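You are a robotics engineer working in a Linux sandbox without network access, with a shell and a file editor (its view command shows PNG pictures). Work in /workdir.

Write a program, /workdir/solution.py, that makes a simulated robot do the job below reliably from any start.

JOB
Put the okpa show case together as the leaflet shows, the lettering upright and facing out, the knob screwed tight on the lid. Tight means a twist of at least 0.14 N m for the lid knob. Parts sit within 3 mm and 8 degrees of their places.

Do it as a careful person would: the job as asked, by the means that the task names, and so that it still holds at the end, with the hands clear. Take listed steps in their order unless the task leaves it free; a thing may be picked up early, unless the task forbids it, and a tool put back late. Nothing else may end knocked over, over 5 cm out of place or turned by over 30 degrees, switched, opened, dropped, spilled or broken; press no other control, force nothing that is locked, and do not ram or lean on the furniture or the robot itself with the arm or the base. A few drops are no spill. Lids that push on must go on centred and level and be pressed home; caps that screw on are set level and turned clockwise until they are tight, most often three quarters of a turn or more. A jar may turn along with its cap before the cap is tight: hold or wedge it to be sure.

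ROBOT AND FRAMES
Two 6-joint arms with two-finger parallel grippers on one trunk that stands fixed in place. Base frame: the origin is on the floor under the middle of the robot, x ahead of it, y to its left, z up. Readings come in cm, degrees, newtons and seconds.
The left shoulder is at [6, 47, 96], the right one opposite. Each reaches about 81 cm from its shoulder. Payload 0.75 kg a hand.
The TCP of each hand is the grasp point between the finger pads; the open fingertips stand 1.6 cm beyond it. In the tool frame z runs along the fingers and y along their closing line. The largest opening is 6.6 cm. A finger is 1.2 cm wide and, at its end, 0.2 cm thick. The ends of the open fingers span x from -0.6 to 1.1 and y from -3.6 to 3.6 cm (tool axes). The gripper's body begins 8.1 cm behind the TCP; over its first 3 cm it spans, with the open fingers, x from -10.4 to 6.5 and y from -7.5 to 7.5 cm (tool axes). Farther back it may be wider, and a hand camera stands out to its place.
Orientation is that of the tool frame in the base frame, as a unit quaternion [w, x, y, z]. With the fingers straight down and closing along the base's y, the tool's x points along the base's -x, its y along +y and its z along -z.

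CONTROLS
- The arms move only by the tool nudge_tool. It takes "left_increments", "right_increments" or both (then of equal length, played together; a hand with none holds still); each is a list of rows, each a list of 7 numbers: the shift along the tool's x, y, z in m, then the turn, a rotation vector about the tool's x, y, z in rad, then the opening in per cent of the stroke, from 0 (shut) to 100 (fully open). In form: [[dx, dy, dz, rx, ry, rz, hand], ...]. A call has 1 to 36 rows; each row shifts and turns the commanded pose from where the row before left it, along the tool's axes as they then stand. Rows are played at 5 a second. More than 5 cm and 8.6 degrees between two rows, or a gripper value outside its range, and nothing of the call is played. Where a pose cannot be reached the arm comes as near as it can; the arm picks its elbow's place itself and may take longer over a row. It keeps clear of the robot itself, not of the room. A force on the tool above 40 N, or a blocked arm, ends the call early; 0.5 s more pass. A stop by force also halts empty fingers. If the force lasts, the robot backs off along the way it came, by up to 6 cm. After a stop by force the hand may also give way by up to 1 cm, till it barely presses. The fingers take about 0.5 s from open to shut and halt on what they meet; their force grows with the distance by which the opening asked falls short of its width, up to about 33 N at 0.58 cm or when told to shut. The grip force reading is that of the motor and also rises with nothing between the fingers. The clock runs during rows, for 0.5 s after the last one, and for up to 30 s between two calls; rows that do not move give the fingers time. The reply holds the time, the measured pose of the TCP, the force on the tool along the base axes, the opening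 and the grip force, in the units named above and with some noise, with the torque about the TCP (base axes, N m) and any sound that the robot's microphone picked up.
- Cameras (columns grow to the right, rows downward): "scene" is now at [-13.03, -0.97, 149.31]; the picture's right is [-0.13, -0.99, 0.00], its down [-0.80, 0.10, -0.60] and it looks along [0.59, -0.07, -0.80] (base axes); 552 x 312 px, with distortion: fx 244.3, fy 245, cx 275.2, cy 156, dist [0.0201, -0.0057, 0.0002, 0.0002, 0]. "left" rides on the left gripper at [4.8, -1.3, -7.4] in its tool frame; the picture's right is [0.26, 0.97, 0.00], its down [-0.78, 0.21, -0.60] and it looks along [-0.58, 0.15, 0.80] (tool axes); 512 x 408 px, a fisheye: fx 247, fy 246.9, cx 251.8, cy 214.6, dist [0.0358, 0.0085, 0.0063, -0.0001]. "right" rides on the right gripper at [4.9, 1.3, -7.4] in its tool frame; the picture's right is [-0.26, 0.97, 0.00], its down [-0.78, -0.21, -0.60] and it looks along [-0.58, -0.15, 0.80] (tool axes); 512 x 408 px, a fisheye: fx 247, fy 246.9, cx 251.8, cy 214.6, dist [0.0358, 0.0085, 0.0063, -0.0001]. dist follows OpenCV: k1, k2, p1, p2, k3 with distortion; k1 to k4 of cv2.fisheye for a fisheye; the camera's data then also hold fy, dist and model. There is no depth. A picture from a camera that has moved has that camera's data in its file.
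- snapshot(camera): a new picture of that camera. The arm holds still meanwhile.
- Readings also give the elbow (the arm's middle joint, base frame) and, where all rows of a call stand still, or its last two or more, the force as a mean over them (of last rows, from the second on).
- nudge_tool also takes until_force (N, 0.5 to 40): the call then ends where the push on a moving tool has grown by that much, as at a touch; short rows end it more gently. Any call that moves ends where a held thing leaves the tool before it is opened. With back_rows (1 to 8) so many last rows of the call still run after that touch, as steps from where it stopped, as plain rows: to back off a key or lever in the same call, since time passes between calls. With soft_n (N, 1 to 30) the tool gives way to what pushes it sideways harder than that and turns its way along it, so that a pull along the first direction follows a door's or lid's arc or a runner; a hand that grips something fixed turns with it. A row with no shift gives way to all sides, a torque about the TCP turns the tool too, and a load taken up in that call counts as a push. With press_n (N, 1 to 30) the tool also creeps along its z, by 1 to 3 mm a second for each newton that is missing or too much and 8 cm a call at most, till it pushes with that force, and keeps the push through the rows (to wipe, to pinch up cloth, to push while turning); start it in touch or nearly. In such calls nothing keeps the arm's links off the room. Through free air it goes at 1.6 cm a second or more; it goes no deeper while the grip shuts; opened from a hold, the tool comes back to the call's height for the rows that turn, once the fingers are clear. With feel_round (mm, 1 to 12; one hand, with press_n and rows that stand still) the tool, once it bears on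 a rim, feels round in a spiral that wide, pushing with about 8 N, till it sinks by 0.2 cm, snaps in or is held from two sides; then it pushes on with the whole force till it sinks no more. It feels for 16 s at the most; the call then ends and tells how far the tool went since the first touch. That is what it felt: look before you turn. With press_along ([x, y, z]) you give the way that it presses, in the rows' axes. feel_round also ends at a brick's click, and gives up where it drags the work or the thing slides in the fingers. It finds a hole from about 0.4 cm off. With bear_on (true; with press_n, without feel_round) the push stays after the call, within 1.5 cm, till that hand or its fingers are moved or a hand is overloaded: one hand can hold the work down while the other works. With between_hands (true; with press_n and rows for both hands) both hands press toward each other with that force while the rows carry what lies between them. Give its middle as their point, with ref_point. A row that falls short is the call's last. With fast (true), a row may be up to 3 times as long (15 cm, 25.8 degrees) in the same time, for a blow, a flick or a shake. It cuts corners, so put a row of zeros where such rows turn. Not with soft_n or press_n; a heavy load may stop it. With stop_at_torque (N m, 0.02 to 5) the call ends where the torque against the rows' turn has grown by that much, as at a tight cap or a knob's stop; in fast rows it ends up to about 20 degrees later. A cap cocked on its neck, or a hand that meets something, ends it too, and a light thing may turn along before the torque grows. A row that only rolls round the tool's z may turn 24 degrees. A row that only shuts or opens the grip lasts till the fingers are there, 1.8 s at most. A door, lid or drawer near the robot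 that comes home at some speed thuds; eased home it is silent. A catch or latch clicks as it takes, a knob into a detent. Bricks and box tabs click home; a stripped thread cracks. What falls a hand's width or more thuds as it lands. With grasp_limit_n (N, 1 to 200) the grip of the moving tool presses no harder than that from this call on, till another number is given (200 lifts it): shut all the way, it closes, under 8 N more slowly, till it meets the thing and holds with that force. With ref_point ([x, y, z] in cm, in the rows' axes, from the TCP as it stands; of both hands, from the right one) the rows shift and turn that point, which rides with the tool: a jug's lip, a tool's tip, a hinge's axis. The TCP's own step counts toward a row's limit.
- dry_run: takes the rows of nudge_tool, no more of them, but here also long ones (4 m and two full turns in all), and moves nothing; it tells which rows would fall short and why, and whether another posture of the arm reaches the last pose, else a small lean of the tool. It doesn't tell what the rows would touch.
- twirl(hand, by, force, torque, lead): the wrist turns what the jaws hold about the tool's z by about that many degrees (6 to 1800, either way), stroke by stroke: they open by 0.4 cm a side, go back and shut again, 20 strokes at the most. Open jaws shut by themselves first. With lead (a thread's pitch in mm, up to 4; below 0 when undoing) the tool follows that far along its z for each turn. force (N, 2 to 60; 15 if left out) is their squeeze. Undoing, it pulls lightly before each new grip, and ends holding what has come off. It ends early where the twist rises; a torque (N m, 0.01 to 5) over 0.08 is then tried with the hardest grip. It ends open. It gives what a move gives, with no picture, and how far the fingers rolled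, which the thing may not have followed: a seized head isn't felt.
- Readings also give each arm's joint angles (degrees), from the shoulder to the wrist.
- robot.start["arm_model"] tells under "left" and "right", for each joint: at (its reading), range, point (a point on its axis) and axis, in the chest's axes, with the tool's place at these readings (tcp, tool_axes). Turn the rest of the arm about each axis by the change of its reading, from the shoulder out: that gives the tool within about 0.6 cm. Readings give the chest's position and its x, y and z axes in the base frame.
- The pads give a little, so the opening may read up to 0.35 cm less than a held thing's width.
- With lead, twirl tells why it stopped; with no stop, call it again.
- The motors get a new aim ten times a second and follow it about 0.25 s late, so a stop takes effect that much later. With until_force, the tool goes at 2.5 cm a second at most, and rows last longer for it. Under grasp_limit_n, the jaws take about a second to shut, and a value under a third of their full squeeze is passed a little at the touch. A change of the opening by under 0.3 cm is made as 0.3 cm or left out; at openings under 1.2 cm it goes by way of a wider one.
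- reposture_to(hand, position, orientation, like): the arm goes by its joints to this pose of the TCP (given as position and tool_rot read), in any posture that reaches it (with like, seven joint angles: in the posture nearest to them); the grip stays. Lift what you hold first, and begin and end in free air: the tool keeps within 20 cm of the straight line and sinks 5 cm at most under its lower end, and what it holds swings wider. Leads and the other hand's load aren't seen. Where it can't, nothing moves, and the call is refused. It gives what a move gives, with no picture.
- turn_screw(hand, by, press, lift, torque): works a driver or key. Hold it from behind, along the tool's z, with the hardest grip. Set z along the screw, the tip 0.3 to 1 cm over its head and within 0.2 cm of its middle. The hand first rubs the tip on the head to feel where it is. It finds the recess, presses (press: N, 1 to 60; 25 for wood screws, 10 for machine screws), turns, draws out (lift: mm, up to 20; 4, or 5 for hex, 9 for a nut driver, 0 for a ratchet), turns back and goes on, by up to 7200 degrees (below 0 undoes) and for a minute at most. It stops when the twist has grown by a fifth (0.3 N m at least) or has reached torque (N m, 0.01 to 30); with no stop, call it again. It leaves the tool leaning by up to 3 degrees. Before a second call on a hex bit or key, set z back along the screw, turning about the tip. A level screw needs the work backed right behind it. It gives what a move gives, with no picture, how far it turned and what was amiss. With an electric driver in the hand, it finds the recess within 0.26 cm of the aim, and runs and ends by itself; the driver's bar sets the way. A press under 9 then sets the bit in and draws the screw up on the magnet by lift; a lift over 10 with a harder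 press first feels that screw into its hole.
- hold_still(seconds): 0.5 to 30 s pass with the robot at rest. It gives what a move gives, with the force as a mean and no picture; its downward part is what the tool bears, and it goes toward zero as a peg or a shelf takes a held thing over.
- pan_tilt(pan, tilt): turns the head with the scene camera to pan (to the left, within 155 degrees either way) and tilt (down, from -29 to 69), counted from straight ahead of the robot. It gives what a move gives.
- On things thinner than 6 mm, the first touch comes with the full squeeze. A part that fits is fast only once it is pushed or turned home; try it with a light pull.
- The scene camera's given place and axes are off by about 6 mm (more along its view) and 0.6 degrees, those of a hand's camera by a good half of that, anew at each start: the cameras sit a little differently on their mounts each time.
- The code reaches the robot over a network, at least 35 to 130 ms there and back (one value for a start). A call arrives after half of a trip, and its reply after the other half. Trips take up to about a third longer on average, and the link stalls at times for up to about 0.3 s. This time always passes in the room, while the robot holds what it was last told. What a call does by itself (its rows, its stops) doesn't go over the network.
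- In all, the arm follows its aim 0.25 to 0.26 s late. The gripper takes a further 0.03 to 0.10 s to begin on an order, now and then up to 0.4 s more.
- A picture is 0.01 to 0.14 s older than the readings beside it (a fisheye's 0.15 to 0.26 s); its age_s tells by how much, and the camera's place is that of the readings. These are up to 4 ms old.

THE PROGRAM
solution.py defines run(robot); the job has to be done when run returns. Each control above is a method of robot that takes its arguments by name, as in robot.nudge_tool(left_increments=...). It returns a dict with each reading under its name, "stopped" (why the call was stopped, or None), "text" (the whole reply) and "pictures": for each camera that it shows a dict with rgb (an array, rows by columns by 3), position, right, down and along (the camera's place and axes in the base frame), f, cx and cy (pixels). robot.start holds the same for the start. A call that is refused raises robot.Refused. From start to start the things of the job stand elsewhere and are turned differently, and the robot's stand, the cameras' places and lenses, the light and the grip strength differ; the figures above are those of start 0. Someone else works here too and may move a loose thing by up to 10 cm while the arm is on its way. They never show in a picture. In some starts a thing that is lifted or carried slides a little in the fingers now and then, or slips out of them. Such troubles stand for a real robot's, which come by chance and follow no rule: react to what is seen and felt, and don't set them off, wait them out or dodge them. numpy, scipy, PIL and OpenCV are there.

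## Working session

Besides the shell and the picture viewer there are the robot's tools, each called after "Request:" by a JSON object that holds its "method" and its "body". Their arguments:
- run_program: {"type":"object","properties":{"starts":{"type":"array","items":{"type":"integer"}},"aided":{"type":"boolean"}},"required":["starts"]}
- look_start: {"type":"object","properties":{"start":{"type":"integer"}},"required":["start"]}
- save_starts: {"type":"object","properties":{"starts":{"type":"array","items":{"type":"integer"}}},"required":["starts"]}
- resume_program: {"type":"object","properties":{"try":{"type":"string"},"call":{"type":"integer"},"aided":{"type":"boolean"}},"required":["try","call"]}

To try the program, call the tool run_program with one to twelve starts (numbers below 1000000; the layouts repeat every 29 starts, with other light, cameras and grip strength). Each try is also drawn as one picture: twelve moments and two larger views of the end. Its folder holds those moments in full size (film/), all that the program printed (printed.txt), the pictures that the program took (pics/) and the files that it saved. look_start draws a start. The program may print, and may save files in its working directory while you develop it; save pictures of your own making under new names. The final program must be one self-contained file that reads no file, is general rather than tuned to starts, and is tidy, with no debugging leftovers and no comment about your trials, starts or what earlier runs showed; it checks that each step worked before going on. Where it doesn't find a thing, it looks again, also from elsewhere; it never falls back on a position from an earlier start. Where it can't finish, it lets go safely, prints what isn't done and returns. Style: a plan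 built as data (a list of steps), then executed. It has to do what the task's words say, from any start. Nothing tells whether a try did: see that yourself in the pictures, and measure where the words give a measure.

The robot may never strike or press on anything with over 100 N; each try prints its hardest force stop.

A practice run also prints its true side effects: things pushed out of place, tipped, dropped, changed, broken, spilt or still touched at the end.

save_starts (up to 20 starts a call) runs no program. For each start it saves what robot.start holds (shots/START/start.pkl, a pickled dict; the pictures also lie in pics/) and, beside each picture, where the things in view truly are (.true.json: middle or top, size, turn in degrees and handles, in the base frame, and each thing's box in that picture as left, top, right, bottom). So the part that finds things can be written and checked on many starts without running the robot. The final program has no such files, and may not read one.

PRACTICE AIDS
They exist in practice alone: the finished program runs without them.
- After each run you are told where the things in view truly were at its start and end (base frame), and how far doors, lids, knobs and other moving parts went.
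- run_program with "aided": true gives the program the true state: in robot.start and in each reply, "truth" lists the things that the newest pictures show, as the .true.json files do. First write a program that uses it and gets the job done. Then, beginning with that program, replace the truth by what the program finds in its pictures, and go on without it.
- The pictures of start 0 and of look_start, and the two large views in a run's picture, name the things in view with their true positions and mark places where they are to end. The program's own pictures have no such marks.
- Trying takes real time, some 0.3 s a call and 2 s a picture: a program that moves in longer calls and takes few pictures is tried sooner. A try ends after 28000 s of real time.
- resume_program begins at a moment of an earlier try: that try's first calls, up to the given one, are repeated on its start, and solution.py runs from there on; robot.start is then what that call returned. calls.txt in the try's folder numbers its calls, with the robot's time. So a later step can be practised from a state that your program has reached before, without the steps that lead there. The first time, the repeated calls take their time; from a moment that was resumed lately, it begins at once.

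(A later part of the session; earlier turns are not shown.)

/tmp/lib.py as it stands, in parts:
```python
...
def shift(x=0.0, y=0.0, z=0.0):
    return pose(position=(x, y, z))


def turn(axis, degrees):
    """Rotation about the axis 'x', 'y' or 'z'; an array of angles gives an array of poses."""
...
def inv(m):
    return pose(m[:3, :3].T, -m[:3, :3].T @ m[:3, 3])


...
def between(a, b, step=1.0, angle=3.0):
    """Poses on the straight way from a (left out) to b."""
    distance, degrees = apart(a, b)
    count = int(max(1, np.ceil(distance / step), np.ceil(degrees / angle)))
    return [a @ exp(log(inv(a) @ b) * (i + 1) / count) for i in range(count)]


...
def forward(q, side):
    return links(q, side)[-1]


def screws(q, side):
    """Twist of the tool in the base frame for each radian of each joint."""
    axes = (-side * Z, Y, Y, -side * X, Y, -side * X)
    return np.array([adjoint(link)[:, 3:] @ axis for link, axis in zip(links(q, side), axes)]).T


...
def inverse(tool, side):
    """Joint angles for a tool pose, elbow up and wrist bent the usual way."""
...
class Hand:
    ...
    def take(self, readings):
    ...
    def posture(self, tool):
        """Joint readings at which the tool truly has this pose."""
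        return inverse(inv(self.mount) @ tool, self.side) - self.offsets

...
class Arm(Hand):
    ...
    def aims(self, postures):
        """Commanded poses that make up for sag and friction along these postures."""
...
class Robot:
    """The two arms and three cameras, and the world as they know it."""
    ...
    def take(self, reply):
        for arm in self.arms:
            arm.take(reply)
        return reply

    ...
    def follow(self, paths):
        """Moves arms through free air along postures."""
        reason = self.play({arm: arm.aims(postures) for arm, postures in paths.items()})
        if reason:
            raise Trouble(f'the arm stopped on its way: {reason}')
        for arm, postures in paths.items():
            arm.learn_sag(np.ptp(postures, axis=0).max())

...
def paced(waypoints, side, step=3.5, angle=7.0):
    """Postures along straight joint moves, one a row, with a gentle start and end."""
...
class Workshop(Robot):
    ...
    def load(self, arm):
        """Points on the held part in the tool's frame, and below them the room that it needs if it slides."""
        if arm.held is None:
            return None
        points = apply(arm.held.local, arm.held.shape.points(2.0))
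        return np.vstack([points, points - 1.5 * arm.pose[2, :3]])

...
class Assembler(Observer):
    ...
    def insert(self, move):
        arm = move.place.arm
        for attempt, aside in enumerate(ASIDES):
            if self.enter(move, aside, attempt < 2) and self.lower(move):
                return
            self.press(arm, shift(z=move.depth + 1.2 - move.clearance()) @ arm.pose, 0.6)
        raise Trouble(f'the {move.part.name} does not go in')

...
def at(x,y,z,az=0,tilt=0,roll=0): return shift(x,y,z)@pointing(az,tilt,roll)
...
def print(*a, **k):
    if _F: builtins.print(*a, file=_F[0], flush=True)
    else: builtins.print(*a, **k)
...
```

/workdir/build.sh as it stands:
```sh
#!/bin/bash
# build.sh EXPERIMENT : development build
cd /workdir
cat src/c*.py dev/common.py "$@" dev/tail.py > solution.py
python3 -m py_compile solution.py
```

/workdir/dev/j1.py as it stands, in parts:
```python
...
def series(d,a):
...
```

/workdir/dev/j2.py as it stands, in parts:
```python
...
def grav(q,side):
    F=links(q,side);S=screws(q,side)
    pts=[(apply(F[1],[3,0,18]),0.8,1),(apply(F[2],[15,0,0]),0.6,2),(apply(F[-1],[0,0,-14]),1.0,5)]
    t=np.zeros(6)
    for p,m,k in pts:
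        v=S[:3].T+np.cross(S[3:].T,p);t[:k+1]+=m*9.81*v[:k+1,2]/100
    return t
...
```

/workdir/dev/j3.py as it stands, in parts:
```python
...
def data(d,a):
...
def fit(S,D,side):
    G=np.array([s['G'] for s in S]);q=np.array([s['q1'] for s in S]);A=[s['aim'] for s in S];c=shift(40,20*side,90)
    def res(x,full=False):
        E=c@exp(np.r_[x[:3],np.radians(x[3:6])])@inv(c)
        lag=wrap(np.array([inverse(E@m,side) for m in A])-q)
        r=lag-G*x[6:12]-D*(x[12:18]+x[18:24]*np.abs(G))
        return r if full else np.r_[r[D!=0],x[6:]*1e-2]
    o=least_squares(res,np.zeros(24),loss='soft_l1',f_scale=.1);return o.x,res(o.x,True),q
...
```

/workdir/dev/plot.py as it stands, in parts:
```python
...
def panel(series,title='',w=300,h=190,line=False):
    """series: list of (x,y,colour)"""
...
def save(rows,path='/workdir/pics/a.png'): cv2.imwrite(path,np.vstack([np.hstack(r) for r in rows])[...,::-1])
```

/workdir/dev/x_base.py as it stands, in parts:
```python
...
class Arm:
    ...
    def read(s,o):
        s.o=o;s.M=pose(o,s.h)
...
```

View /workdir/pics/a.png

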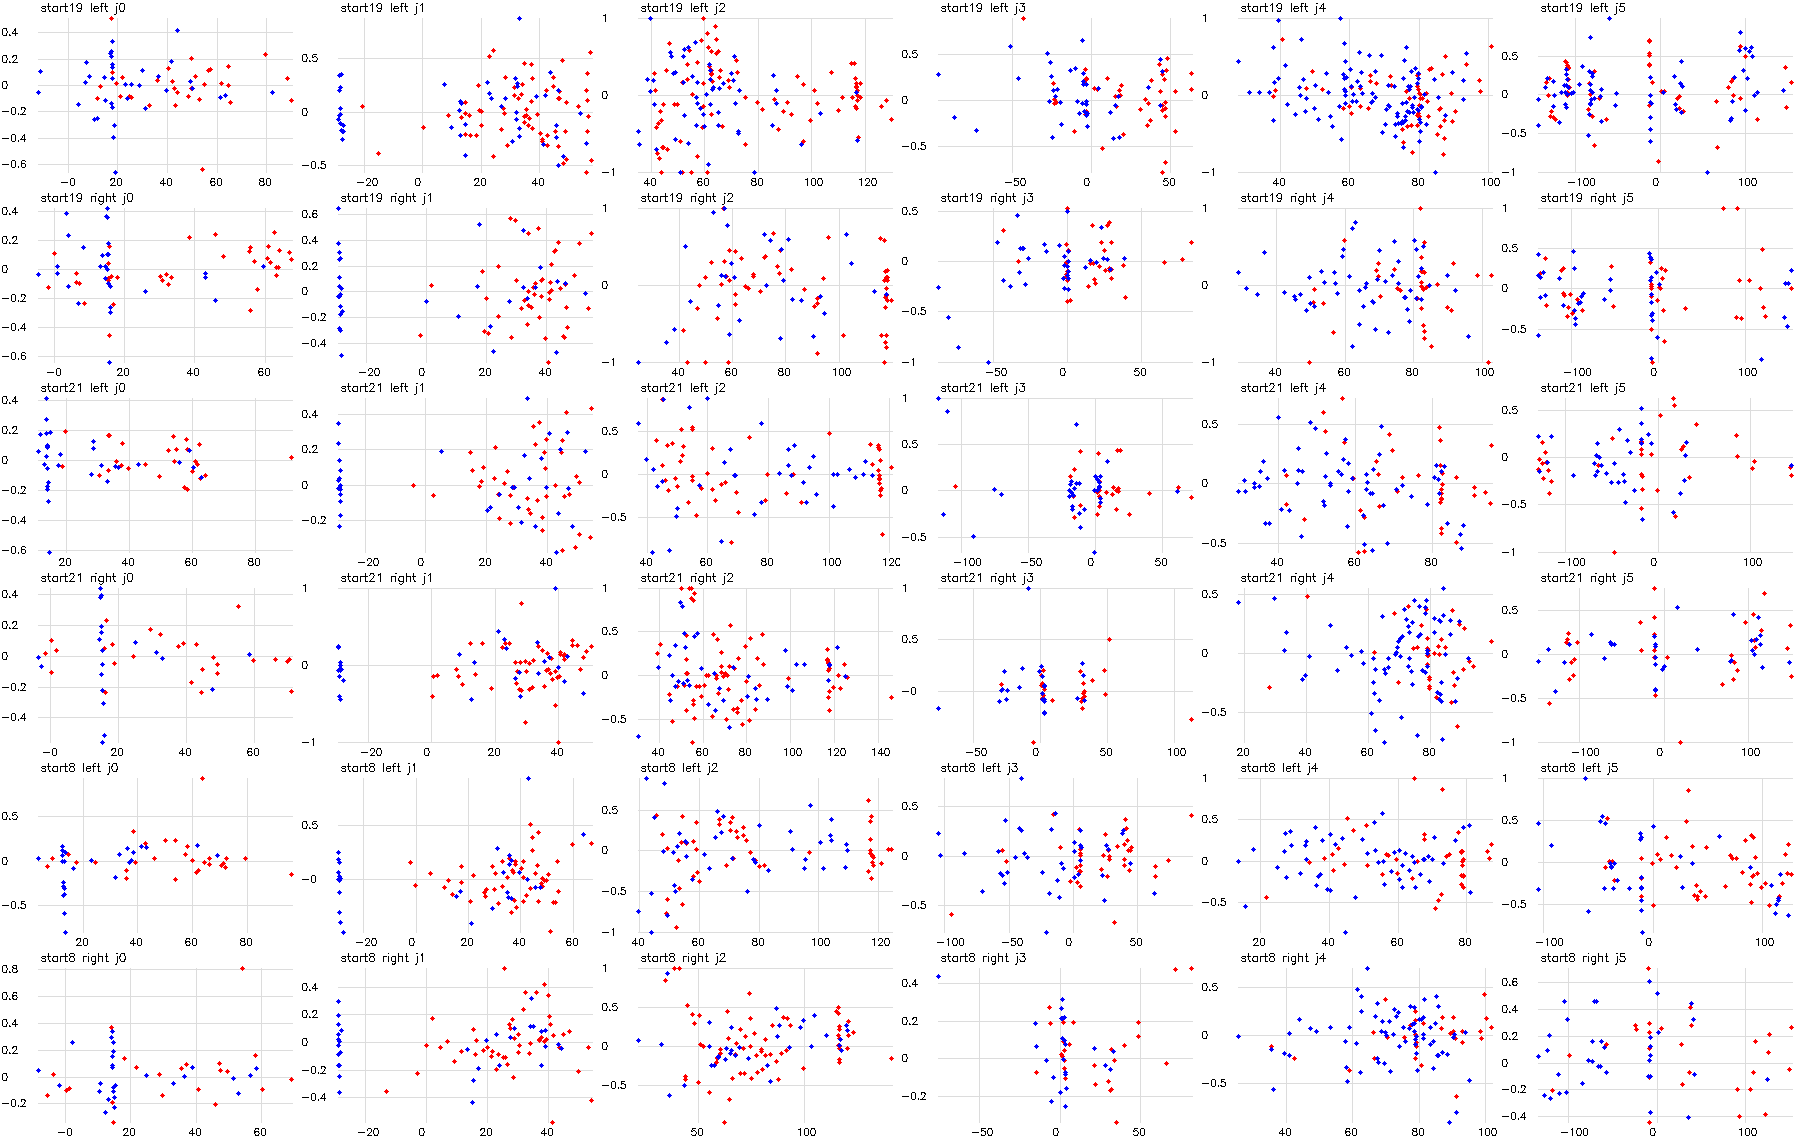

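```bash
cd /workdir; cat > dev/j4.py <<'EOF'
import sys;sys.path.insert(0,'/workdir/dev')
from j3 import *
rows=[]
for d,a in [('014_start19','left'),('014_start8','right')]:
    S,D,side=data(d,a);x,r,q=fit(S,D,side)
    log=pickle.load(open('runs/'+d+'/log.pkl','rb'))['log'];t=np.array([log[s['i']][2]['t'] for s in S])
    for lo,hi in ((0,330),(330,660)):
      for js in ((1,2),(4,5)):
        rows.append([plot.panel([(t[m],np.clip(r[m,j],-1,1),c) for m,c in (((D[:,j]>0)&(t>lo)&(t<hi),(255,0,0)),((D[:,j]<0)&(t>lo)&(t<hi),(0,0,255)),((D[:,j]==0)&(t>lo)&(t<hi),(0,200,0)))],f'{d[4:]} {a} j{j}',900,150) for j in js])
    m=(D[:,[1,2,4]]!=0).all(1);print(m.sum(),np.corrcoef(np.clip(r[m][:,[1,2,4]],-1,1).T))
plot.save(rows)
EOF
export OMP_NUM_THREADS=1; time python3 dev/j4.py
```

```text
90 [[ 1.   -0.66  0.43]
 [-0.66  1.   -0.77]
 [ 0.43 -0.77  1.  ]]
72 [[ 1.   -0.69  0.45]
 [-0.69  1.   -0.8 ]
 [ 0.45 -0.8   1.  ]]
real	0m10.011s
user	0m9.541s
sys	0m0.456s
```

View /workdir/pics/a.png

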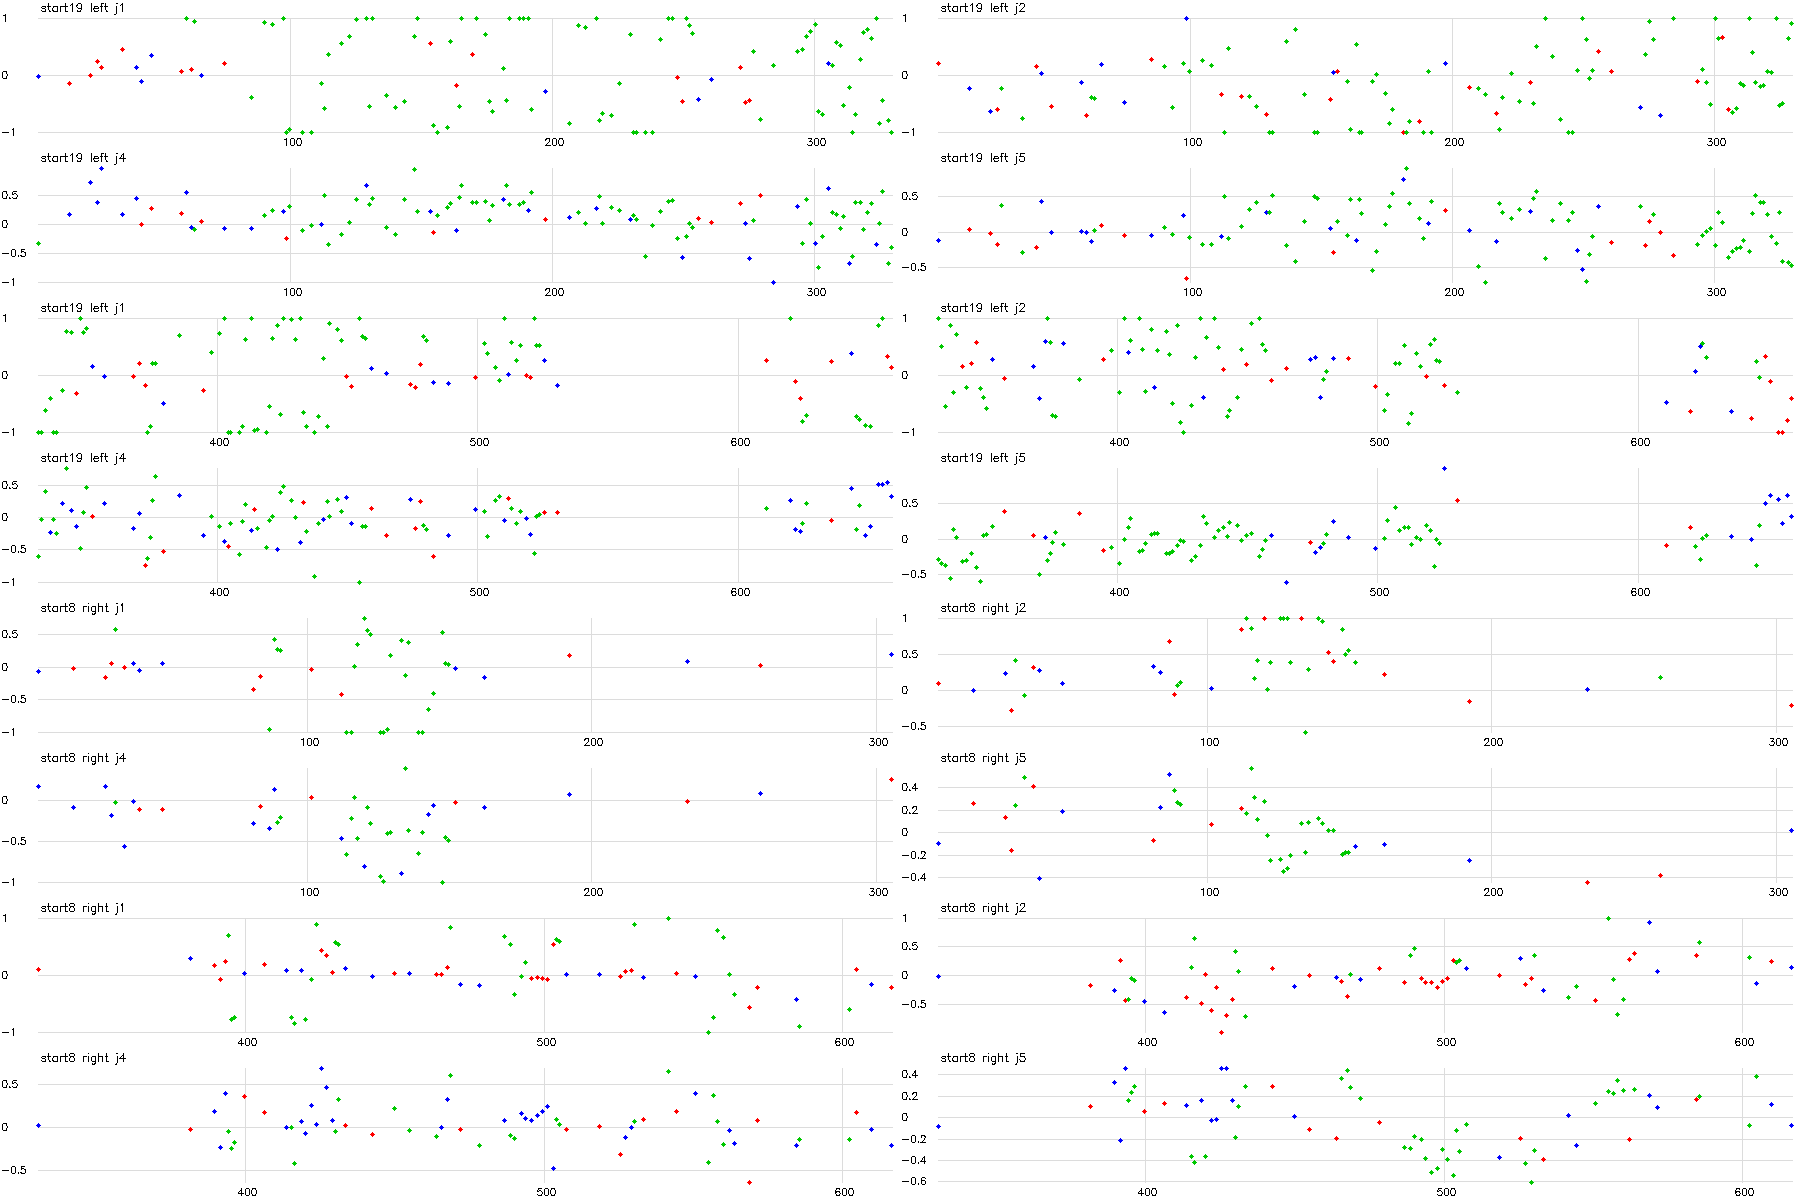

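```bash
cd /workdir; cat > dev/j5.py <<'EOF'
import sys;sys.path.insert(0,'/workdir/dev')
from j3 import *
for d,a in [('014_start19','left'),('014_start8','right'),('014_start21','left')]:
    S,D,side=data(d,a);x,r,q=fit(S,D,side)
    m=(D[:,[1,2,4]]!=0).all(1);C=[]
    for s,rr,dd in zip([s for s,k in zip(S,m) if k],r[m],D[m]):
        c=inv(forward(s['q1'],side))@forward(s['q1']+rr*(dd!=0),side);w=turn('z',-side*s['q1'][0])[:3,:3].T@forward(s['q1'],side)[:3,:3]
        v=log(c) if 0 else lib.log(c);C.append(np.r_[w@v[:3],np.degrees(w@v[3:]),np.abs(s['Q'][-1]-s['Q'][0]).max(),s['i']])
    C=np.array(C);print(d,'mad',1.48*np.median(np.abs(C[:,:6]),0),'corr',np.corrcoef(np.clip(C[:,[0,2,4]],-.5,.5).T)[[0,0,1],[1,2,2]])
    # consecutive
    k=np.where(np.diff(C[:,7])<=2)[0];print(' consecutive diff mad',1.48*np.median(np.abs(C[k+1,:6]-C[k,:6]),0),len(k))
    for s in [s for s in S if np.abs(s['Q'][-1]-s['Q'][0]).max()<1e-6][:12]: print('  still',s['i'],s['q1']-s['q0'],s['op'])
EOF
export OMP_NUM_THREADS=1; time python3 dev/j5.py; grep -n "nudge" runs/014_start19/calls.txt | head -3 | cut -c1-300
```

```text
014_start19 mad [0.09 0.06 0.15 0.08 0.2  0.17] corr [ 0.39 -0.44 -0.53]
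 consecutive diff mad [0.15 0.09 0.13 0.1  0.21 0.2 ] 27
  still 39 [-0.03  0.02  0.    0.09 -0.07 -0.43] 1.92
  still 165 [-0.13  0.15 -0.14  0.51  0.08 -0.25] 3.84
  still 178 [ 0.04 -0.01  0.31 -0.08 -0.79  0.16] 1.95
  still 251 [ 0.01 -0.08  0.2  -0.04 -0.38 -0.01] 3.84
  still 267 [-0.03 -0.01  0.02  0.07 -0.37 -0.14] 1.92
  still 335 [-0.    0.03  0.11 -0.08  0.   -0.13] 3.81
  still 349 [ 0.02  0.07 -0.15  0.01  0.07 -0.11] 1.92
  still 381 [ 0.03 -0.    0.02 -0.17 -0.02  0.07] 3.84
  still 427 [ 0.11 -0.11  0.24  0.07 -0.31 -0.05] 0.19
  still 452 [ 0.02 -0.02  0.06  0.01 -0.04 -0.01] 1.89
  still 522 [-0.01  0.08 -0.08  0.07  0.15  0.  ] 0.22
  still 559 [ 0.   -0.01  0.04 -0.02 -0.03  0.02] 1.92
014_start8 mad [0.08 0.03 0.12 0.03 0.17 0.07] corr [ 0.42 -0.39 -0.57]
 consecutive diff mad [0.07 0.03 0.1  0.06 0.29 0.01] 29
  still 53 [ 0.01  0.02 -0.05 -0.06 -0.07  0.02] 1.95
  still 100 [ 0.01  0.02 -0.05  0.    0.04  0.  ] 3.74
  still 247 [ 0.02 -0.04  0.02 -0.04 -0.07 -0.06] 0.23
  still 270 [-0.03  0.03  0.35  0.32 -0.37 -0.29] 1.91
  still 289 [ 0.12  0.09  0.09 -0.15 -0.39  0.16] 0.23
  still 312 [ 0.06  0.03 -0.03 -0.27  0.05  0.2 ] 1.91
  still 325 [-0.02  0.01  0.06  0.19 -0.18 -0.3 ] 0.23
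  still 364 [ 0.   -0.01  0.01 -0.   -0.02  0.16] 1.95
  still 422 [ 0.01  0.09 -0.07 -0.13  0.19 -0.08] 0.23
  still 465 [-0.01  0.01  0.46  0.04 -0.62 -0.09] 1.95
  still 509 [-0.04  0.01  0.05  0.36 -0.17 -0.46] 2.54
  still 531 [ 0.01 -0.1   0.1   0.09 -0.14  0.15] 4.84
014_start21 mad [0.08 0.08 0.13 0.13 0.13 0.17] corr [ 0.49 -0.44 -0.51]
 consecutive diff mad [0.11 0.08 0.11 0.16 0.16 0.26] 22
  still 40 [ 0.07 -0.04 -0.02 -0.41  0.04  0.47] 1.94
  still 55 [ 0.01 -0.02  0.1   0.17 -0.08 -0.14] 3.83
  still 101 [-0.01  0.06 -0.16  0.19  0.06 -0.04] 1.94
  still 136 [ 0.04  0.1  -0.12 -0.02  0.29 -0.24] 3.83
  still 149 [-0.   -0.02  0.04 -0.41 -0.27  0.68] 1.94
  still 196 [-0.03  0.08  0.17 -0.19  0.09 -0.07] 3.83
  still 209 [-0.03  0.05 -0.09  0.01  0.04 -0.04] 1.94
  still 228 [ 0.07  0.09 -0.09 -0.01  0.12  0.01] 3.83
  still 364 [-0.06 -0.04  0.05  0.16 -0.25  0.38] 0.23
  still 387 [ 0.01  0.02  0.39 -0.02 -0.47  0.27] 1.94
  still 445 [-0.03  0.05  0.19  0.21 -0.34 -0.36] 2.99
  still 474 [ 0.02  0.    0.03  0.21 -0.3  -0.01] 5.19
1:1 3.7 s nudge_tool
2:2 6.2 s nudge_tool
9:9 15.8 s nudge_tool
real	0m14.174s
user	0m13.761s
sys	0m0.323s
```

```bash
cd /workdir; cat > dev/j6.py <<'EOF'
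def main(link):
    r=Robot(link);a=r.left
    r.follow({a:paced([a.joints,a.posture(shift(z=3)@a.pose),a.posture(at(42,10,104,-45,25))],1)})
    def raw(aims,tag):
        q0=inverse(a.read,1);p0=a.read
        r.take(link.nudge_tool(left_increments=a.rows(aims)));a.aim=aims[-1]
        print(tag,'dp',a.read[:3,3]-p0[:3,3],'err',a.aim[:3,3]-a.read[:3,3],'lag',inverse(a.aim,1)-inverse(a.read,1))
    for i in range(8): raw([a.aim],'still')
    for i in range(3):
        p0=a.read;r.take(link.hold_still(seconds=1));print('hold',a.read[:3,3]-p0[:3,3])
    for i in range(5):
        raw(between(a.aim,shift(z=2)@a.aim,.7),'up  ');raw(between(a.aim,shift(z=-2)@a.aim,.7),'down')
    for i in range(16): raw([shift(z=-.05)@a.aim],'step')
    for i in range(3):
        w=between(a.aim,shift(z=2)@a.aim,.7);raw(w+[w[-1]]*5,'up5  ');w=between(a.aim,shift(z=-2)@a.aim,.7);raw(w+[w[-1]]*5,'down5')
    for i in range(8): raw([shift(z=-.3)@a.aim],'big ')
EOF
./build.sh dev/j6.py
```

```text
(no output)
```

Request:
{"method": "run_program", "body": {"starts": [19], "aided": true}}

```text
start 19: the program ran to its end; ended at 57 s after 52 calls; force stops 0; side effects: none; picture: runs/015_start19/film.png
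truly, at the start (base frame, cm): show case plinth middle [45.2, 0.1, 75.3], turned 170.0 degrees; corner post middle [61.5, 44.7, 82.6], turned 88.0 degrees; corner post middle [61.3, 38.7, 82.6], turned -92.0 degrees; corner post middle [61.1, 32.7, 82.6], turned 178.0 degrees; corner post middle [60.9, 26.7, 82.6], turned -2.0 degrees; top frame middle [43.2, 34.7, 75.8], turned -92.0 degrees; lettered pane middle [51.4, -29.7, 81.2], turned -91.0 degrees; short pane middle [55.1, -29.7, 81.2], turned -91.0 degrees; short pane middle [58.8, -29.8, 81.2], turned -91.0 degrees; long plain pane middle [62.5, -29.8, 81.2], turned -91.0 degrees; show case lid middle [40.4, -26.9, 76.8], turned 82.0 degrees; lid knob middle [55.2, 21.4, 76.1], turned 178.0 degrees; pane board middle [47.8, -29.7, 75.5], turned -91.0 degrees; post board middle [48.7, 34.6, 75.3], turned -92.0 degrees
truly, at the end (base frame, cm): show case plinth middle [45.2, 0.1, 75.3], turned 170.0 degrees; corner post middle [61.5, 44.7, 82.6], turned 88.0 degrees; corner post middle [61.3, 38.7, 82.6], turned -92.0 degrees; corner post middle [61.1, 32.7, 82.6], turned 178.0 degrees; corner post middle [60.9, 26.7, 82.6], turned -2.0 degrees; top frame middle [43.2, 34.7, 75.8], turned -92.0 degrees; lettered pane middle [51.4, -29.7, 81.2], turned -91.0 degrees; short pane middle [55.1, -29.7, 81.2], turned -91.0 degrees; short pane middle [58.8, -29.8, 81.2], turned -91.0 degrees; long plain pane middle [62.5, -29.8, 81.2], turned -91.0 degrees; show case lid middle [40.4, -26.9, 76.8], turned 82.0 degrees; lid knob middle [55.2, 21.4, 76.1], turned 178.0 degrees; pane board middle [47.8, -29.7, 75.5], turned -91.0 degrees; post board middle [48.7, 34.6, 75.3], turned -92.0 degrees; show case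 leaflet middle [82.2, 3.1, 87.3], turned -98.0 degrees
```

```bash
cd /workdir; cat runs/015_start19/dev.txt
```

```text
still dp [-0.01  0.    0.03] err [-0.27 -0.11  1.81] lag [ 0.32 -1.73 -0.34 -0.07 -0.15 -0.17]
still dp [-0.01  0.01  0.  ] err [-0.26 -0.12  1.81] lag [ 0.34 -1.69 -0.4  -0.11 -0.11  0.01]
still dp [-0.01  0.    0.01] err [-0.25 -0.12  1.8 ] lag [ 0.33 -1.68 -0.4  -0.1  -0.12  0.  ]
still dp [-0.01  0.    0.  ] err [-0.24 -0.12  1.8 ] lag [ 0.32 -1.66 -0.42 -0.1  -0.12 -0.01]
still dp [0.   0.01 0.  ] err [-0.24 -0.13  1.8 ] lag [ 0.33 -1.65 -0.44 -0.1  -0.11  0.  ]
still dp [-0.01  0.    0.  ] err [-0.23 -0.13  1.8 ] lag [ 0.32 -1.64 -0.46 -0.1  -0.11 -0.01]
still dp [-0.01  0.   -0.01] err [-0.22 -0.13  1.81] lag [ 0.31 -1.62 -0.5  -0.1  -0.08 -0.02]
still dp [-0.01  0.    0.  ] err [-0.21 -0.13  1.81] lag [ 0.3  -1.61 -0.52 -0.09 -0.07 -0.03]
hold [-0.01  0.01  0.01]
hold [-0.01  0.    0.01]
hold [-0.01  0.01  0.01]
up   dp [-0.09  0.08  1.51] err [-0.09 -0.23  2.27] lag [ 0.27 -1.48 -1.44 -0.06  0.18 -0.01]
down dp [ 0.04 -0.1  -1.45] err [-0.13 -0.13  1.72] lag [ 0.19 -1.52 -0.46  0.05 -0.28 -0.07]
up   dp [-0.09  0.07  1.44] err [-0.04 -0.2   2.28] lag [ 0.19 -1.45 -1.5  -0.02  0.21 -0.1 ]
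down dp [ 0.13 -0.12 -1.32] err [-0.17 -0.08  1.6 ] lag [ 0.19 -1.47 -0.38  0.03 -0.13 -0.02]
up   dp [-0.09  0.09  1.45] err [-0.08 -0.17  2.15] lag [ 0.19 -1.47 -1.26  0.02  0.11 -0.07]
down dp [ 0.07 -0.08 -1.49] err [-0.15 -0.09  1.64] lag [ 0.18 -1.43 -0.52  0.03 -0.04 -0.03]
up   dp [-0.12  0.09  1.52] err [-0.03 -0.18  2.12] lag [ 0.15 -1.38 -1.32  0.04  0.09 -0.11]
down dp [ 0.11 -0.11 -1.4 ] err [-0.14 -0.07  1.52] lag [ 0.15 -1.43 -0.28  0.04 -0.27 -0.06]
up   dp [-0.12  0.1   1.45] err [-0.02 -0.17  2.07] lag [ 0.12 -1.32 -1.34  0.07  0.15 -0.04]
down dp [ 0.07 -0.12 -1.4 ] err [-0.09 -0.05  1.47] lag [ 0.09 -1.39 -0.24  0.04 -0.36 -0.01]
step dp [ 0.01  0.   -0.01] err [-0.1  -0.05  1.43] lag [ 0.1  -1.4  -0.15  0.04 -0.44  0.  ]
step dp [ 0.03 -0.04  0.03] err [-0.13 -0.01  1.35] lag [ 0.09 -1.34 -0.16  0.06 -0.24 -0.12]
step dp [-0.01  0.   -0.01] err [-0.12 -0.01  1.31] lag [ 0.08 -1.32 -0.11  0.06 -0.31 -0.13]
step dp [-0.01  0.02 -0.11] err [-0.11 -0.03  1.37] lag [ 0.07 -1.39 -0.09  0.1  -0.42 -0.04]
step dp [-0.01  0.   -0.01] err [-0.1  -0.03  1.33] lag [ 0.07 -1.37 -0.03  0.11 -0.49 -0.05]
step dp [-0.01  0.01 -0.04] err [-0.09 -0.04  1.32] lag [ 0.06 -1.34 -0.05  0.11 -0.5  -0.05]
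step dp [-0.02  0.03 -0.16] err [-0.07 -0.07  1.43] lag [ 0.09 -1.35 -0.22  0.04 -0.42 -0.01]
step dp [-0.01  0.   -0.01] err [-0.06 -0.07  1.39] lag [ 0.08 -1.33 -0.17  0.05 -0.49 -0.02]
step dp [0. 0. 0.] err [-0.06 -0.07  1.34] lag [ 0.08 -1.33 -0.08  0.05 -0.58 -0.02]
step dp [ 0.03 -0.03  0.02] err [-0.09 -0.04  1.27] lag [ 0.09 -1.26 -0.12  0.03 -0.36 -0.01]
step dp [-0.01  0.    0.  ] err [-0.08 -0.04  1.22] lag [ 0.08 -1.24 -0.05  0.03 -0.45 -0.02]
step dp [ 0.02 -0.02  0.01] err [-0.1  -0.02  1.16] lag [ 0.07 -1.21 -0.01  0.08 -0.4   0.  ]
step dp [ 0.    0.   -0.03] err [-0.1  -0.02  1.14] lag [ 0.07 -1.21  0.03  0.08 -0.43  0.  ]
step dp [-0.02 -0.01 -0.09] err [-0.08 -0.01  1.18] lag [ 0.04 -1.21 -0.06  0.1  -0.35 -0.03]
step dp [-0.03  0.06 -0.16] err [-0.05 -0.07  1.29] lag [ 0.08 -1.17 -0.28  0.03 -0.29 -0.02]
step dp [ 0.   -0.01  0.01] err [-0.05 -0.06  1.23] lag [ 0.07 -1.18 -0.16  0.04 -0.41 -0.03]
up5   dp [-0.11  0.07  1.41] err [ 0.06 -0.13  1.82] lag [ 0.05 -1.24 -1.01  0.02 -0.12  0.01]
down5 dp [ 0.11 -0.09 -1.38] err [-0.05 -0.04  1.2 ] lag [ 0.06 -1.19 -0.09  0.03 -0.44  0.  ]
up5   dp [-0.16  0.13  1.27] err [ 0.11 -0.17  1.93] lag [ 0.01 -1.21 -1.23  0.1  -0.09 -0.05]
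down5 dp [ 0.13 -0.11 -1.28] err [-0.02 -0.06  1.21] lag [ 0.05 -1.12 -0.21  0.04 -0.39 -0.01]
up5   dp [-0.18  0.15  1.04] err [ 0.16 -0.21  2.17] lag [-0.   -1.09 -1.85  0.11  0.42 -0.07]
down5 dp [ 0.15 -0.14 -1.06] err [ 0.01 -0.07  1.23] lag [ 0.03 -1.07 -0.32  0.05 -0.33 -0.03]
big  dp [ 0.01 -0.02 -0.23] err [ 0.   -0.05  1.16] lag [-0.   -1.05 -0.24  0.12 -0.33 -0.08]
big  dp [ 0.06 -0.03 -0.15] err [-0.06 -0.02  1.01] lag [ 0.06 -1.08  0.04  0.02 -0.43  0.01]
big  dp [-0.05  0.02 -0.31] err [-0.01 -0.04  1.02] lag [ 0.03 -0.99 -0.1   0.04 -0.38 -0.03]
big  dp [-0.04  0.04 -0.33] err [ 0.03 -0.08  1.05] lag [ 0.02 -0.9  -0.29  0.04 -0.28 -0.03]
big  dp [ 0.03 -0.02 -0.18] err [ 0.   -0.06  0.93] lag [ 0.01 -0.89 -0.1   0.09 -0.38 -0.06]
big  dp [-0.06  0.04 -0.32] err [ 0.06 -0.1   0.95] lag [-0.01 -0.77 -0.31  0.11 -0.29 -0.09]
big  dp [ 0.04 -0.01 -0.19] err [ 0.02 -0.09  0.84] lag [ 0.   -0.76 -0.14  0.15 -0.36 -0.1 ]
big  dp [-0.03  0.03 -0.33] err [ 0.05 -0.12  0.87] lag [ 0.   -0.7  -0.29  0.16 -0.27 -0.1 ]
```

```bash
cd /workdir; cat > dev/j7.py <<'EOF'
import sys;sys.path.insert(0,'/workdir/dev')
from j3 import *
R=[]
for d in ['014_start19','014_start21','014_start8','014_start26']:
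  for a in ('left','right'):
    S,D,side=data(d,a);x,r,q=fit(S,D,side)
    for s,rr,dd in zip(S,r,D):
        if (dd!=0).all() and np.abs(s['Q'][-1]-s['Q'][0]).max()>15 and np.abs(rr).max()<1.5:
            F=forward(s['q1'],side);v=lib.log(inv(F)@forward(s['q1']+rr,side))
            dq=np.diff(s['Q'],axis=0);k=np.where(np.abs(dq).max(1)>1e-3)[0][-1];m=lib.log(inv(forward(s['Q'][k],side))@forward(s['Q'][k+1],side))
            R.append(np.r_[v[:3],np.degrees(v[3:]),m[:3],np.degrees(m[3:]),rr,dq[k],F[:3,:3]@v[:3],F[:3,:3]@np.degrees(v[3:])])
R=np.array(R);np.save('/tmp/R.npy',R);print(len(R),'sd',R[:,:6].std(0),'base',R[:,24:].std(0))
print(np.corrcoef(R[:,:12].T)[:6])
print('joint',np.corrcoef(R[:,12:24].T)[:6])
n=np.linalg.norm(R[:,:3],axis=1);w=np.linalg.norm(R[:,3:6],axis=1);print(np.percentile(n,[5,25,50,75,95,100]),np.percentile(w,[5,25,50,75,95,100]))
EOF
export OMP_NUM_THREADS=1; time python3 dev/j7.py
```

```text
237 sd [0.13 0.11 0.13 0.17 0.2  0.19] base [0.12 0.11 0.14 0.18 0.19 0.18]
[[ 1.    0.1   0.25 -0.04  0.47  0.03  0.05  0.02 -0.02 -0.06  0.04 -0.1 ]
 [ 0.1   1.    0.12 -0.27  0.14  0.04  0.02 -0.11 -0.08  0.14 -0.09  0.07]
 [ 0.25  0.12  1.    0.13  0.26 -0.09  0.06 -0.06 -0.05 -0.02 -0.02 -0.13]
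 [-0.04 -0.27  0.13  1.   -0.2   0.05  0.01  0.12 -0.04 -0.    0.1   0.07]
 [ 0.47  0.14  0.26 -0.2   1.   -0.03 -0.03 -0.09 -0.01  0.06  0.06 -0.03]
 [ 0.03  0.04 -0.09  0.05 -0.03  1.   -0.08 -0.12 -0.04  0.07 -0.06  0.21]]
joint [[ 1.    0.02  0.08 -0.28 -0.09  0.65  0.14  0.03  0.02 -0.13 -0.12  0.14]
 [ 0.02  1.   -0.72  0.1   0.42 -0.06 -0.09  0.03 -0.09  0.07  0.1  -0.13]
 [ 0.08 -0.72  1.   -0.15 -0.75  0.11  0.05 -0.05  0.09 -0.11 -0.08  0.09]
 [-0.28  0.1  -0.15  1.    0.18 -0.62  0.01  0.05 -0.02  0.17 -0.03 -0.11]
 [-0.09  0.42 -0.75  0.18  1.   -0.12  0.07  0.1  -0.1   0.04 -0.05  0.02]
 [ 0.65 -0.06  0.11 -0.62 -0.12  1.   -0.02 -0.07  0.05 -0.15  0.01  0.19]]
[0.06 0.12 0.16 0.23 0.37 0.64] [0.09 0.18 0.26 0.37 0.55 0.99]
real	0m27.920s
user	0m26.785s
sys	0m0.727s
```

```bash
cd /workdir; cat > dev/j6.py <<'EOF'
def main(link):
    r=Robot(link);a=r.left
    r.follow({a:paced([a.joints,a.posture(shift(z=3)@a.pose),a.posture(at(42,10,104,-45,25))],1)})
    q=inverse(a.aim,1);d=np.array([1.5,2.5,-2.5,2,2,2])
    def raw(Q):
        aims=[forward(x,1) for x in Q];r.take(link.nudge_tool(left_increments=a.rows(aims)));a.aim=aims[-1]
        return inverse(a.aim,1)-inverse(a.read,1)
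    for name,calls in (('3 rows',[[.33,.67,1]]),('3 rows+tiny',[[.33,.67,.99,1]]),('15 rows',[np.linspace(0,1,16)[1:]]),('tiny call',[[.33,.67,.99],[1]]),('ease',[[.4,.7,.85,.93,.97,1]]),('ease calls',[[.4,.7],[.85],[.93],[1]])):
        L=[]
        for i in range(16):
            s=1 if i%2==0 else -1
            for c in calls: lag=raw([q+s*d*f for f in c])
            q=q+s*d;L.append(lag)
        L=np.array(L);print(name,'F',(L[::2].mean(0)-L[1::2].mean(0))/2*np.sign(d),'sag',L.mean(0),'sd',np.sqrt((L[::2].var(0,ddof=1)+L[1::2].var(0,ddof=1))/2))
EOF
./build.sh dev/j6.py
```

```text
(no output)
```

Request:
{"method": "run_program", "body": {"starts": [19], "aided": true}}

```text
start 19: the program ran to its end; ended at 213 s after 161 calls; force stops 0; side effects: none; picture: runs/016_start19/film.png
truly, at the start (base frame, cm): show case plinth middle [45.2, 0.1, 75.3], turned 170.0 degrees; corner post middle [61.5, 44.7, 82.6], turned 88.0 degrees; corner post middle [61.3, 38.7, 82.6], turned -92.0 degrees; corner post middle [61.1, 32.7, 82.6], turned 178.0 degrees; corner post middle [60.9, 26.7, 82.6], turned -2.0 degrees; top frame middle [43.2, 34.7, 75.8], turned -92.0 degrees; lettered pane middle [51.4, -29.7, 81.2], turned -91.0 degrees; short pane middle [55.1, -29.7, 81.2], turned -91.0 degrees; short pane middle [58.8, -29.8, 81.2], turned -91.0 degrees; long plain pane middle [62.5, -29.8, 81.2], turned -91.0 degrees; show case lid middle [40.4, -26.9, 76.8], turned 82.0 degrees; lid knob middle [55.2, 21.4, 76.1], turned 178.0 degrees; pane board middle [47.8, -29.7, 75.5], turned -91.0 degrees; post board middle [48.7, 34.6, 75.3], turned -92.0 degrees
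truly, at the end (base frame, cm): show case plinth middle [45.2, 0.1, 75.3], turned 170.0 degrees; corner post middle [61.5, 44.7, 82.6], turned 88.0 degrees; corner post middle [61.3, 38.7, 82.6], turned -92.0 degrees; corner post middle [61.1, 32.7, 82.6], turned 178.0 degrees; corner post middle [60.9, 26.7, 82.6], turned -2.0 degrees; top frame middle [43.2, 34.7, 75.8], turned -92.0 degrees; lettered pane middle [51.4, -29.7, 81.2], turned -91.0 degrees; short pane middle [55.1, -29.7, 81.2], turned -91.0 degrees; short pane middle [58.8, -29.8, 81.2], turned -91.0 degrees; long plain pane middle [62.5, -29.8, 81.2], turned -91.0 degrees; show case lid middle [40.4, -26.9, 76.8], turned 82.0 degrees; lid knob middle [55.2, 21.4, 76.1], turned 178.0 degrees; pane board middle [47.8, -29.7, 75.5], turned -91.0 degrees; post board middle [48.7, 34.6, 75.3], turned -92.0 degrees
```

```bash
cd /workdir; cat runs/016_start19/dev.txt
```

```text
3 rows F [0.22 0.76 0.54 0.17 0.2  0.44] sag [ 0.06 -1.23 -0.72  0.1  -0.08 -0.07] sd [0.1  0.13 0.19 0.11 0.21 0.14]
3 rows+tiny F [0.22 0.78 0.64 0.11 0.28 0.39] sag [ 0.17 -1.43 -0.64  0.04  0.08  0.07] sd [0.12 0.16 0.22 0.15 0.21 0.18]
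15 rows F [ 0.31  0.7   0.47 -0.02  0.13  0.41] sag [ 0.34 -1.41 -0.82 -0.1   0.39  0.4 ] sd [0.13 0.13 0.22 0.19 0.22 0.25]
tiny call F [0.22 0.74 0.55 0.11 0.14 0.29] sag [ 0.37 -1.58 -0.7  -0.1   0.4   0.35] sd [0.11 0.14 0.25 0.12 0.25 0.26]
ease F [0.26 0.7  0.45 0.11 0.12 0.44] sag [ 0.55 -1.73 -0.51 -0.16  0.43  0.53] sd [0.1  0.14 0.31 0.16 0.28 0.15]
ease calls F [0.23 0.73 0.49 0.2  0.08 0.23] sag [ 0.62 -1.74 -0.35 -0.17  0.23  0.61] sd [0.09 0.15 0.25 0.18 0.22 0.17]
```

```bash
cd /workdir; cat > dev/j8.py <<'EOF'
import sys;sys.path.insert(0,'/workdir/dev')
from j3 import *
S=series('runs/016_start19','left');rows=[]
L=np.array([s['Q'][-1]-s['q1'] for s in S]);D=np.array([np.sign(s['Q'][-1]-s['Q'][0]) for s in S]);i=np.array([s['i'] for s in S])
r=L-D*[.23,.74,.52,.12,.15,.36]-[0,-1.25,-.62,0,-.05,0]
C=[]
for s,rr in zip(S,r):
    F=forward(s['q1'],1);v=lib.log(inv(F)@forward(s['q1']+rr,1));C.append(np.r_[F[:3,:3]@v[:3],F[:3,:3]@np.degrees(v[3:])])
C=np.array(C);u=D[:,0]>0
plot.save([[plot.panel([(i[u],C[u,j],(255,0,0)),(i[~u],C[~u,j],(0,0,255))],'xyzabc'[j],800,200) for j in (k,k+3)] for k in range(3)])
EOF
export OMP_NUM_THREADS=1; python3 dev/j8.py
```

```text
(no output)
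```

View /workdir/pics/a.png

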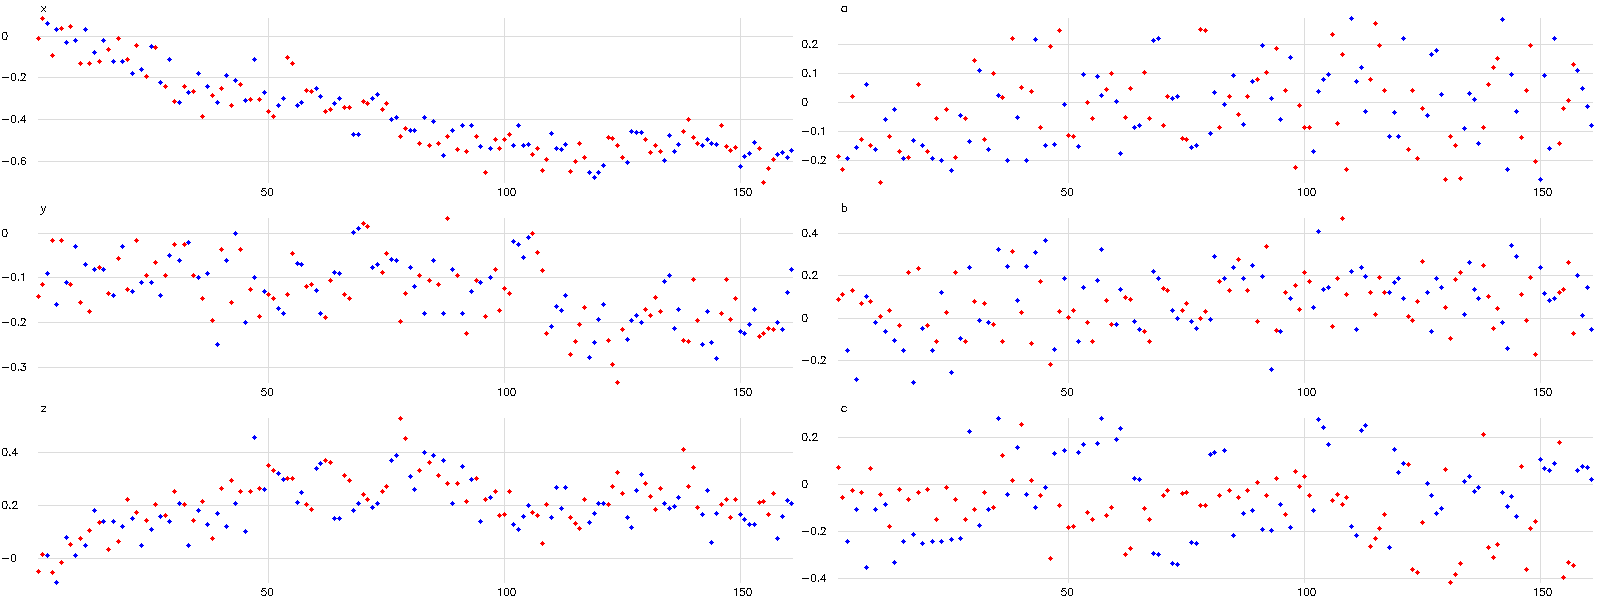

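```bash
cd /workdir; cat > dev/j9.py <<'EOF'
import sys;sys.path.insert(0,'/workdir/dev')
from j2 import *
if not os.path.exists('/tmp/SS.pkl'):
    SS=[]
    for d in ['014_start19','014_start21','014_start8','014_start26']:
        for a in ('left','right'):
            S=[s for s in series('runs/'+d,a) if s['seg']==0];side=1 if a=='left' else -1
            for s in S:
                s['G']=grav(s['q1'],side);F=forward(s['q1'],side);p=F[:3,3]-[0,0,8];T=screws(s['q1'],side);s['Jp']=(T[:3].T+np.cross(T[3:].T,p)).T*np.pi/180
            SS.append(S)
    pickle.dump(SS,open('/tmp/SS.pkl','wb'))
SS=pickle.load(open('/tmp/SS.pkl','rb'))
def ev(F0,fl,g,gain,long=1.,mode='seen',clip=True):
    E=[];EL=[]
    for S in SS:
        s0=np.zeros(6) if np.any(g) else np.array([0,-1.1,-.5,0,0,0])
        for s in S:
            F=F0+fl*np.abs(s['G']);sag=s0+g*s['G'];q=s['q0'].copy()
            for c in s['Q'][1:]: q=np.clip(q,c-sag-F,c-sag+F)
            tr=np.ptp(s['Q'],axis=0).max();e=s['Jp']@(s['q1']-q)
            if 1e-3<tr<5: E.append(e)
            elif tr>=5: EL.append(e)
            lag=s['Q'][-1]-s['q1'];drag=s['Q'][-1]-sag-q;k=np.minimum(1,gain*(1+long*min(tr/10,1)))
            if mode=='model': s0=s0+k*(lag-drag-sag)
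            elif mode=='seen':
                dq=s['q1']-s['q0'];sl=(np.abs(dq)>.1)&(np.abs(drag)>.98*F)&(np.sign(dq)==np.sign(drag));s0=s0+k*(lag-drag-sag)*sl
            else: s0=s0-k*np.clip(s['q1']-q,-mode,mode)
            if clip: s0[:3]=np.clip(s0+g*s['G'],lag-F*clip,lag+F*clip)[:3]-(g*s['G'])[:3]
    E,EL=np.array(E),np.array(EL);l=np.linalg.norm(E[:,:2],axis=1)
    return np.r_[np.percentile(l,[50,80]),np.percentile(np.abs(E[:,2]),[50,80]),np.percentile(np.linalg.norm(EL[:,:2],axis=1),[50,80])].round(3).tolist()
old=np.array([.26,.66,.36,.06,.06,.12]);new=np.array([.26,.22,.45,.12,.14,.3]);fl=np.array([0,.07,0,0,0,0]);g=np.array([0,.165,.15,1,.7,0]);G=np.array([.5,.5,.5,.3,.3,.3])
print('old',ev(old,0*fl,0*g,G,mode='model'))
print('newF',ev(new,fl,0*g,G,mode='model'))
for mode in('model','seen',.3,.6):
  for k in(.15,.3,.5):
    for clip in (0,1,1.4): print(mode,k,clip,ev(new,fl,g,k,mode=mode,clip=clip))
EOF
export OMP_NUM_THREADS=1; time python3 dev/j9.py
```

```text
old [0.127, 0.229, 0.136, 0.364, 0.234, 0.409]
newF [0.117, 0.219, 0.116, 0.316, 0.227, 0.376]
model 0.15 0 [0.114, 0.187, 0.096, 0.238, 0.155, 0.259]
model 0.15 1 [0.141, 0.252, 0.134, 0.329, 0.21, 0.343]
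model 0.15 1.4 [0.123, 0.217, 0.12, 0.308, 0.171, 0.296]
model 0.3 0 [0.111, 0.181, 0.101, 0.261, 0.168, 0.28]
model 0.3 1 [0.124, 0.227, 0.126, 0.326, 0.199, 0.331]
model 0.3 1.4 [0.115, 0.195, 0.109, 0.297, 0.171, 0.297]
model 0.5 0 [0.112, 0.194, 0.108, 0.284, 0.188, 0.336]
model 0.5 1 [0.117, 0.2, 0.112, 0.317, 0.2, 0.34]
model 0.5 1.4 [0.114, 0.194, 0.109, 0.303, 0.191, 0.336]
seen 0.15 0 [0.124, 0.199, 0.103, 0.233, 0.16, 0.262]
seen 0.15 1 [0.148, 0.259, 0.136, 0.337, 0.216, 0.353]
seen 0.15 1.4 [0.126, 0.226, 0.13, 0.308, 0.177, 0.297]
seen 0.3 0 [0.125, 0.199, 0.103, 0.269, 0.17, 0.291]
seen 0.3 1 [0.13, 0.238, 0.127, 0.321, 0.205, 0.339]
seen 0.3 1.4 [0.122, 0.205, 0.116, 0.312, 0.178, 0.293]
seen 0.5 0 [0.132, 0.212, 0.114, 0.32, 0.202, 0.343]
seen 0.5 1 [0.127, 0.222, 0.114, 0.323, 0.215, 0.343]
seen 0.5 1.4 [0.127, 0.208, 0.114, 0.319, 0.204, 0.339]
0.3 0.15 0 [0.115, 0.189, 0.101, 0.236, 0.156, 0.255]
0.3 0.15 1 [0.152, 0.264, 0.139, 0.348, 0.208, 0.352]
0.3 0.15 1.4 [0.127, 0.228, 0.127, 0.314, 0.174, 0.306]
0.3 0.3 0 [0.106, 0.184, 0.099, 0.251, 0.164, 0.269]
0.3 0.3 1 [0.134, 0.247, 0.131, 0.337, 0.199, 0.341]
0.3 0.3 1.4 [0.121, 0.216, 0.112, 0.302, 0.172, 0.307]
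0.3 0.5 0 [0.107, 0.187, 0.105, 0.262, 0.18, 0.303]
0.3 0.5 1 [0.128, 0.236, 0.122, 0.324, 0.201, 0.339]
0.3 0.5 1.4 [0.119, 0.206, 0.109, 0.294, 0.184, 0.319]
0.6 0.15 0 [0.113, 0.187, 0.099, 0.238, 0.158, 0.253]
0.6 0.15 1 [0.143, 0.254, 0.135, 0.334, 0.208, 0.347]
0.6 0.15 1.4 [0.125, 0.221, 0.12, 0.311, 0.172, 0.301]
0.6 0.3 0 [0.11, 0.178, 0.1, 0.252, 0.165, 0.279]
0.6 0.3 1 [0.127, 0.233, 0.124, 0.331, 0.202, 0.334]
0.6 0.3 1.4 [0.117, 0.201, 0.109, 0.301, 0.168, 0.301]
0.6 0.5 0 [0.113, 0.19, 0.109, 0.282, 0.188, 0.32]
0.6 0.5 1 [0.119, 0.21, 0.116, 0.322, 0.2, 0.337]
0.6 0.5 1.4 [0.113, 0.194, 0.109, 0.3, 0.189, 0.32]
real	0m6.368s
user	0m5.555s
sys	0m0.757s
```

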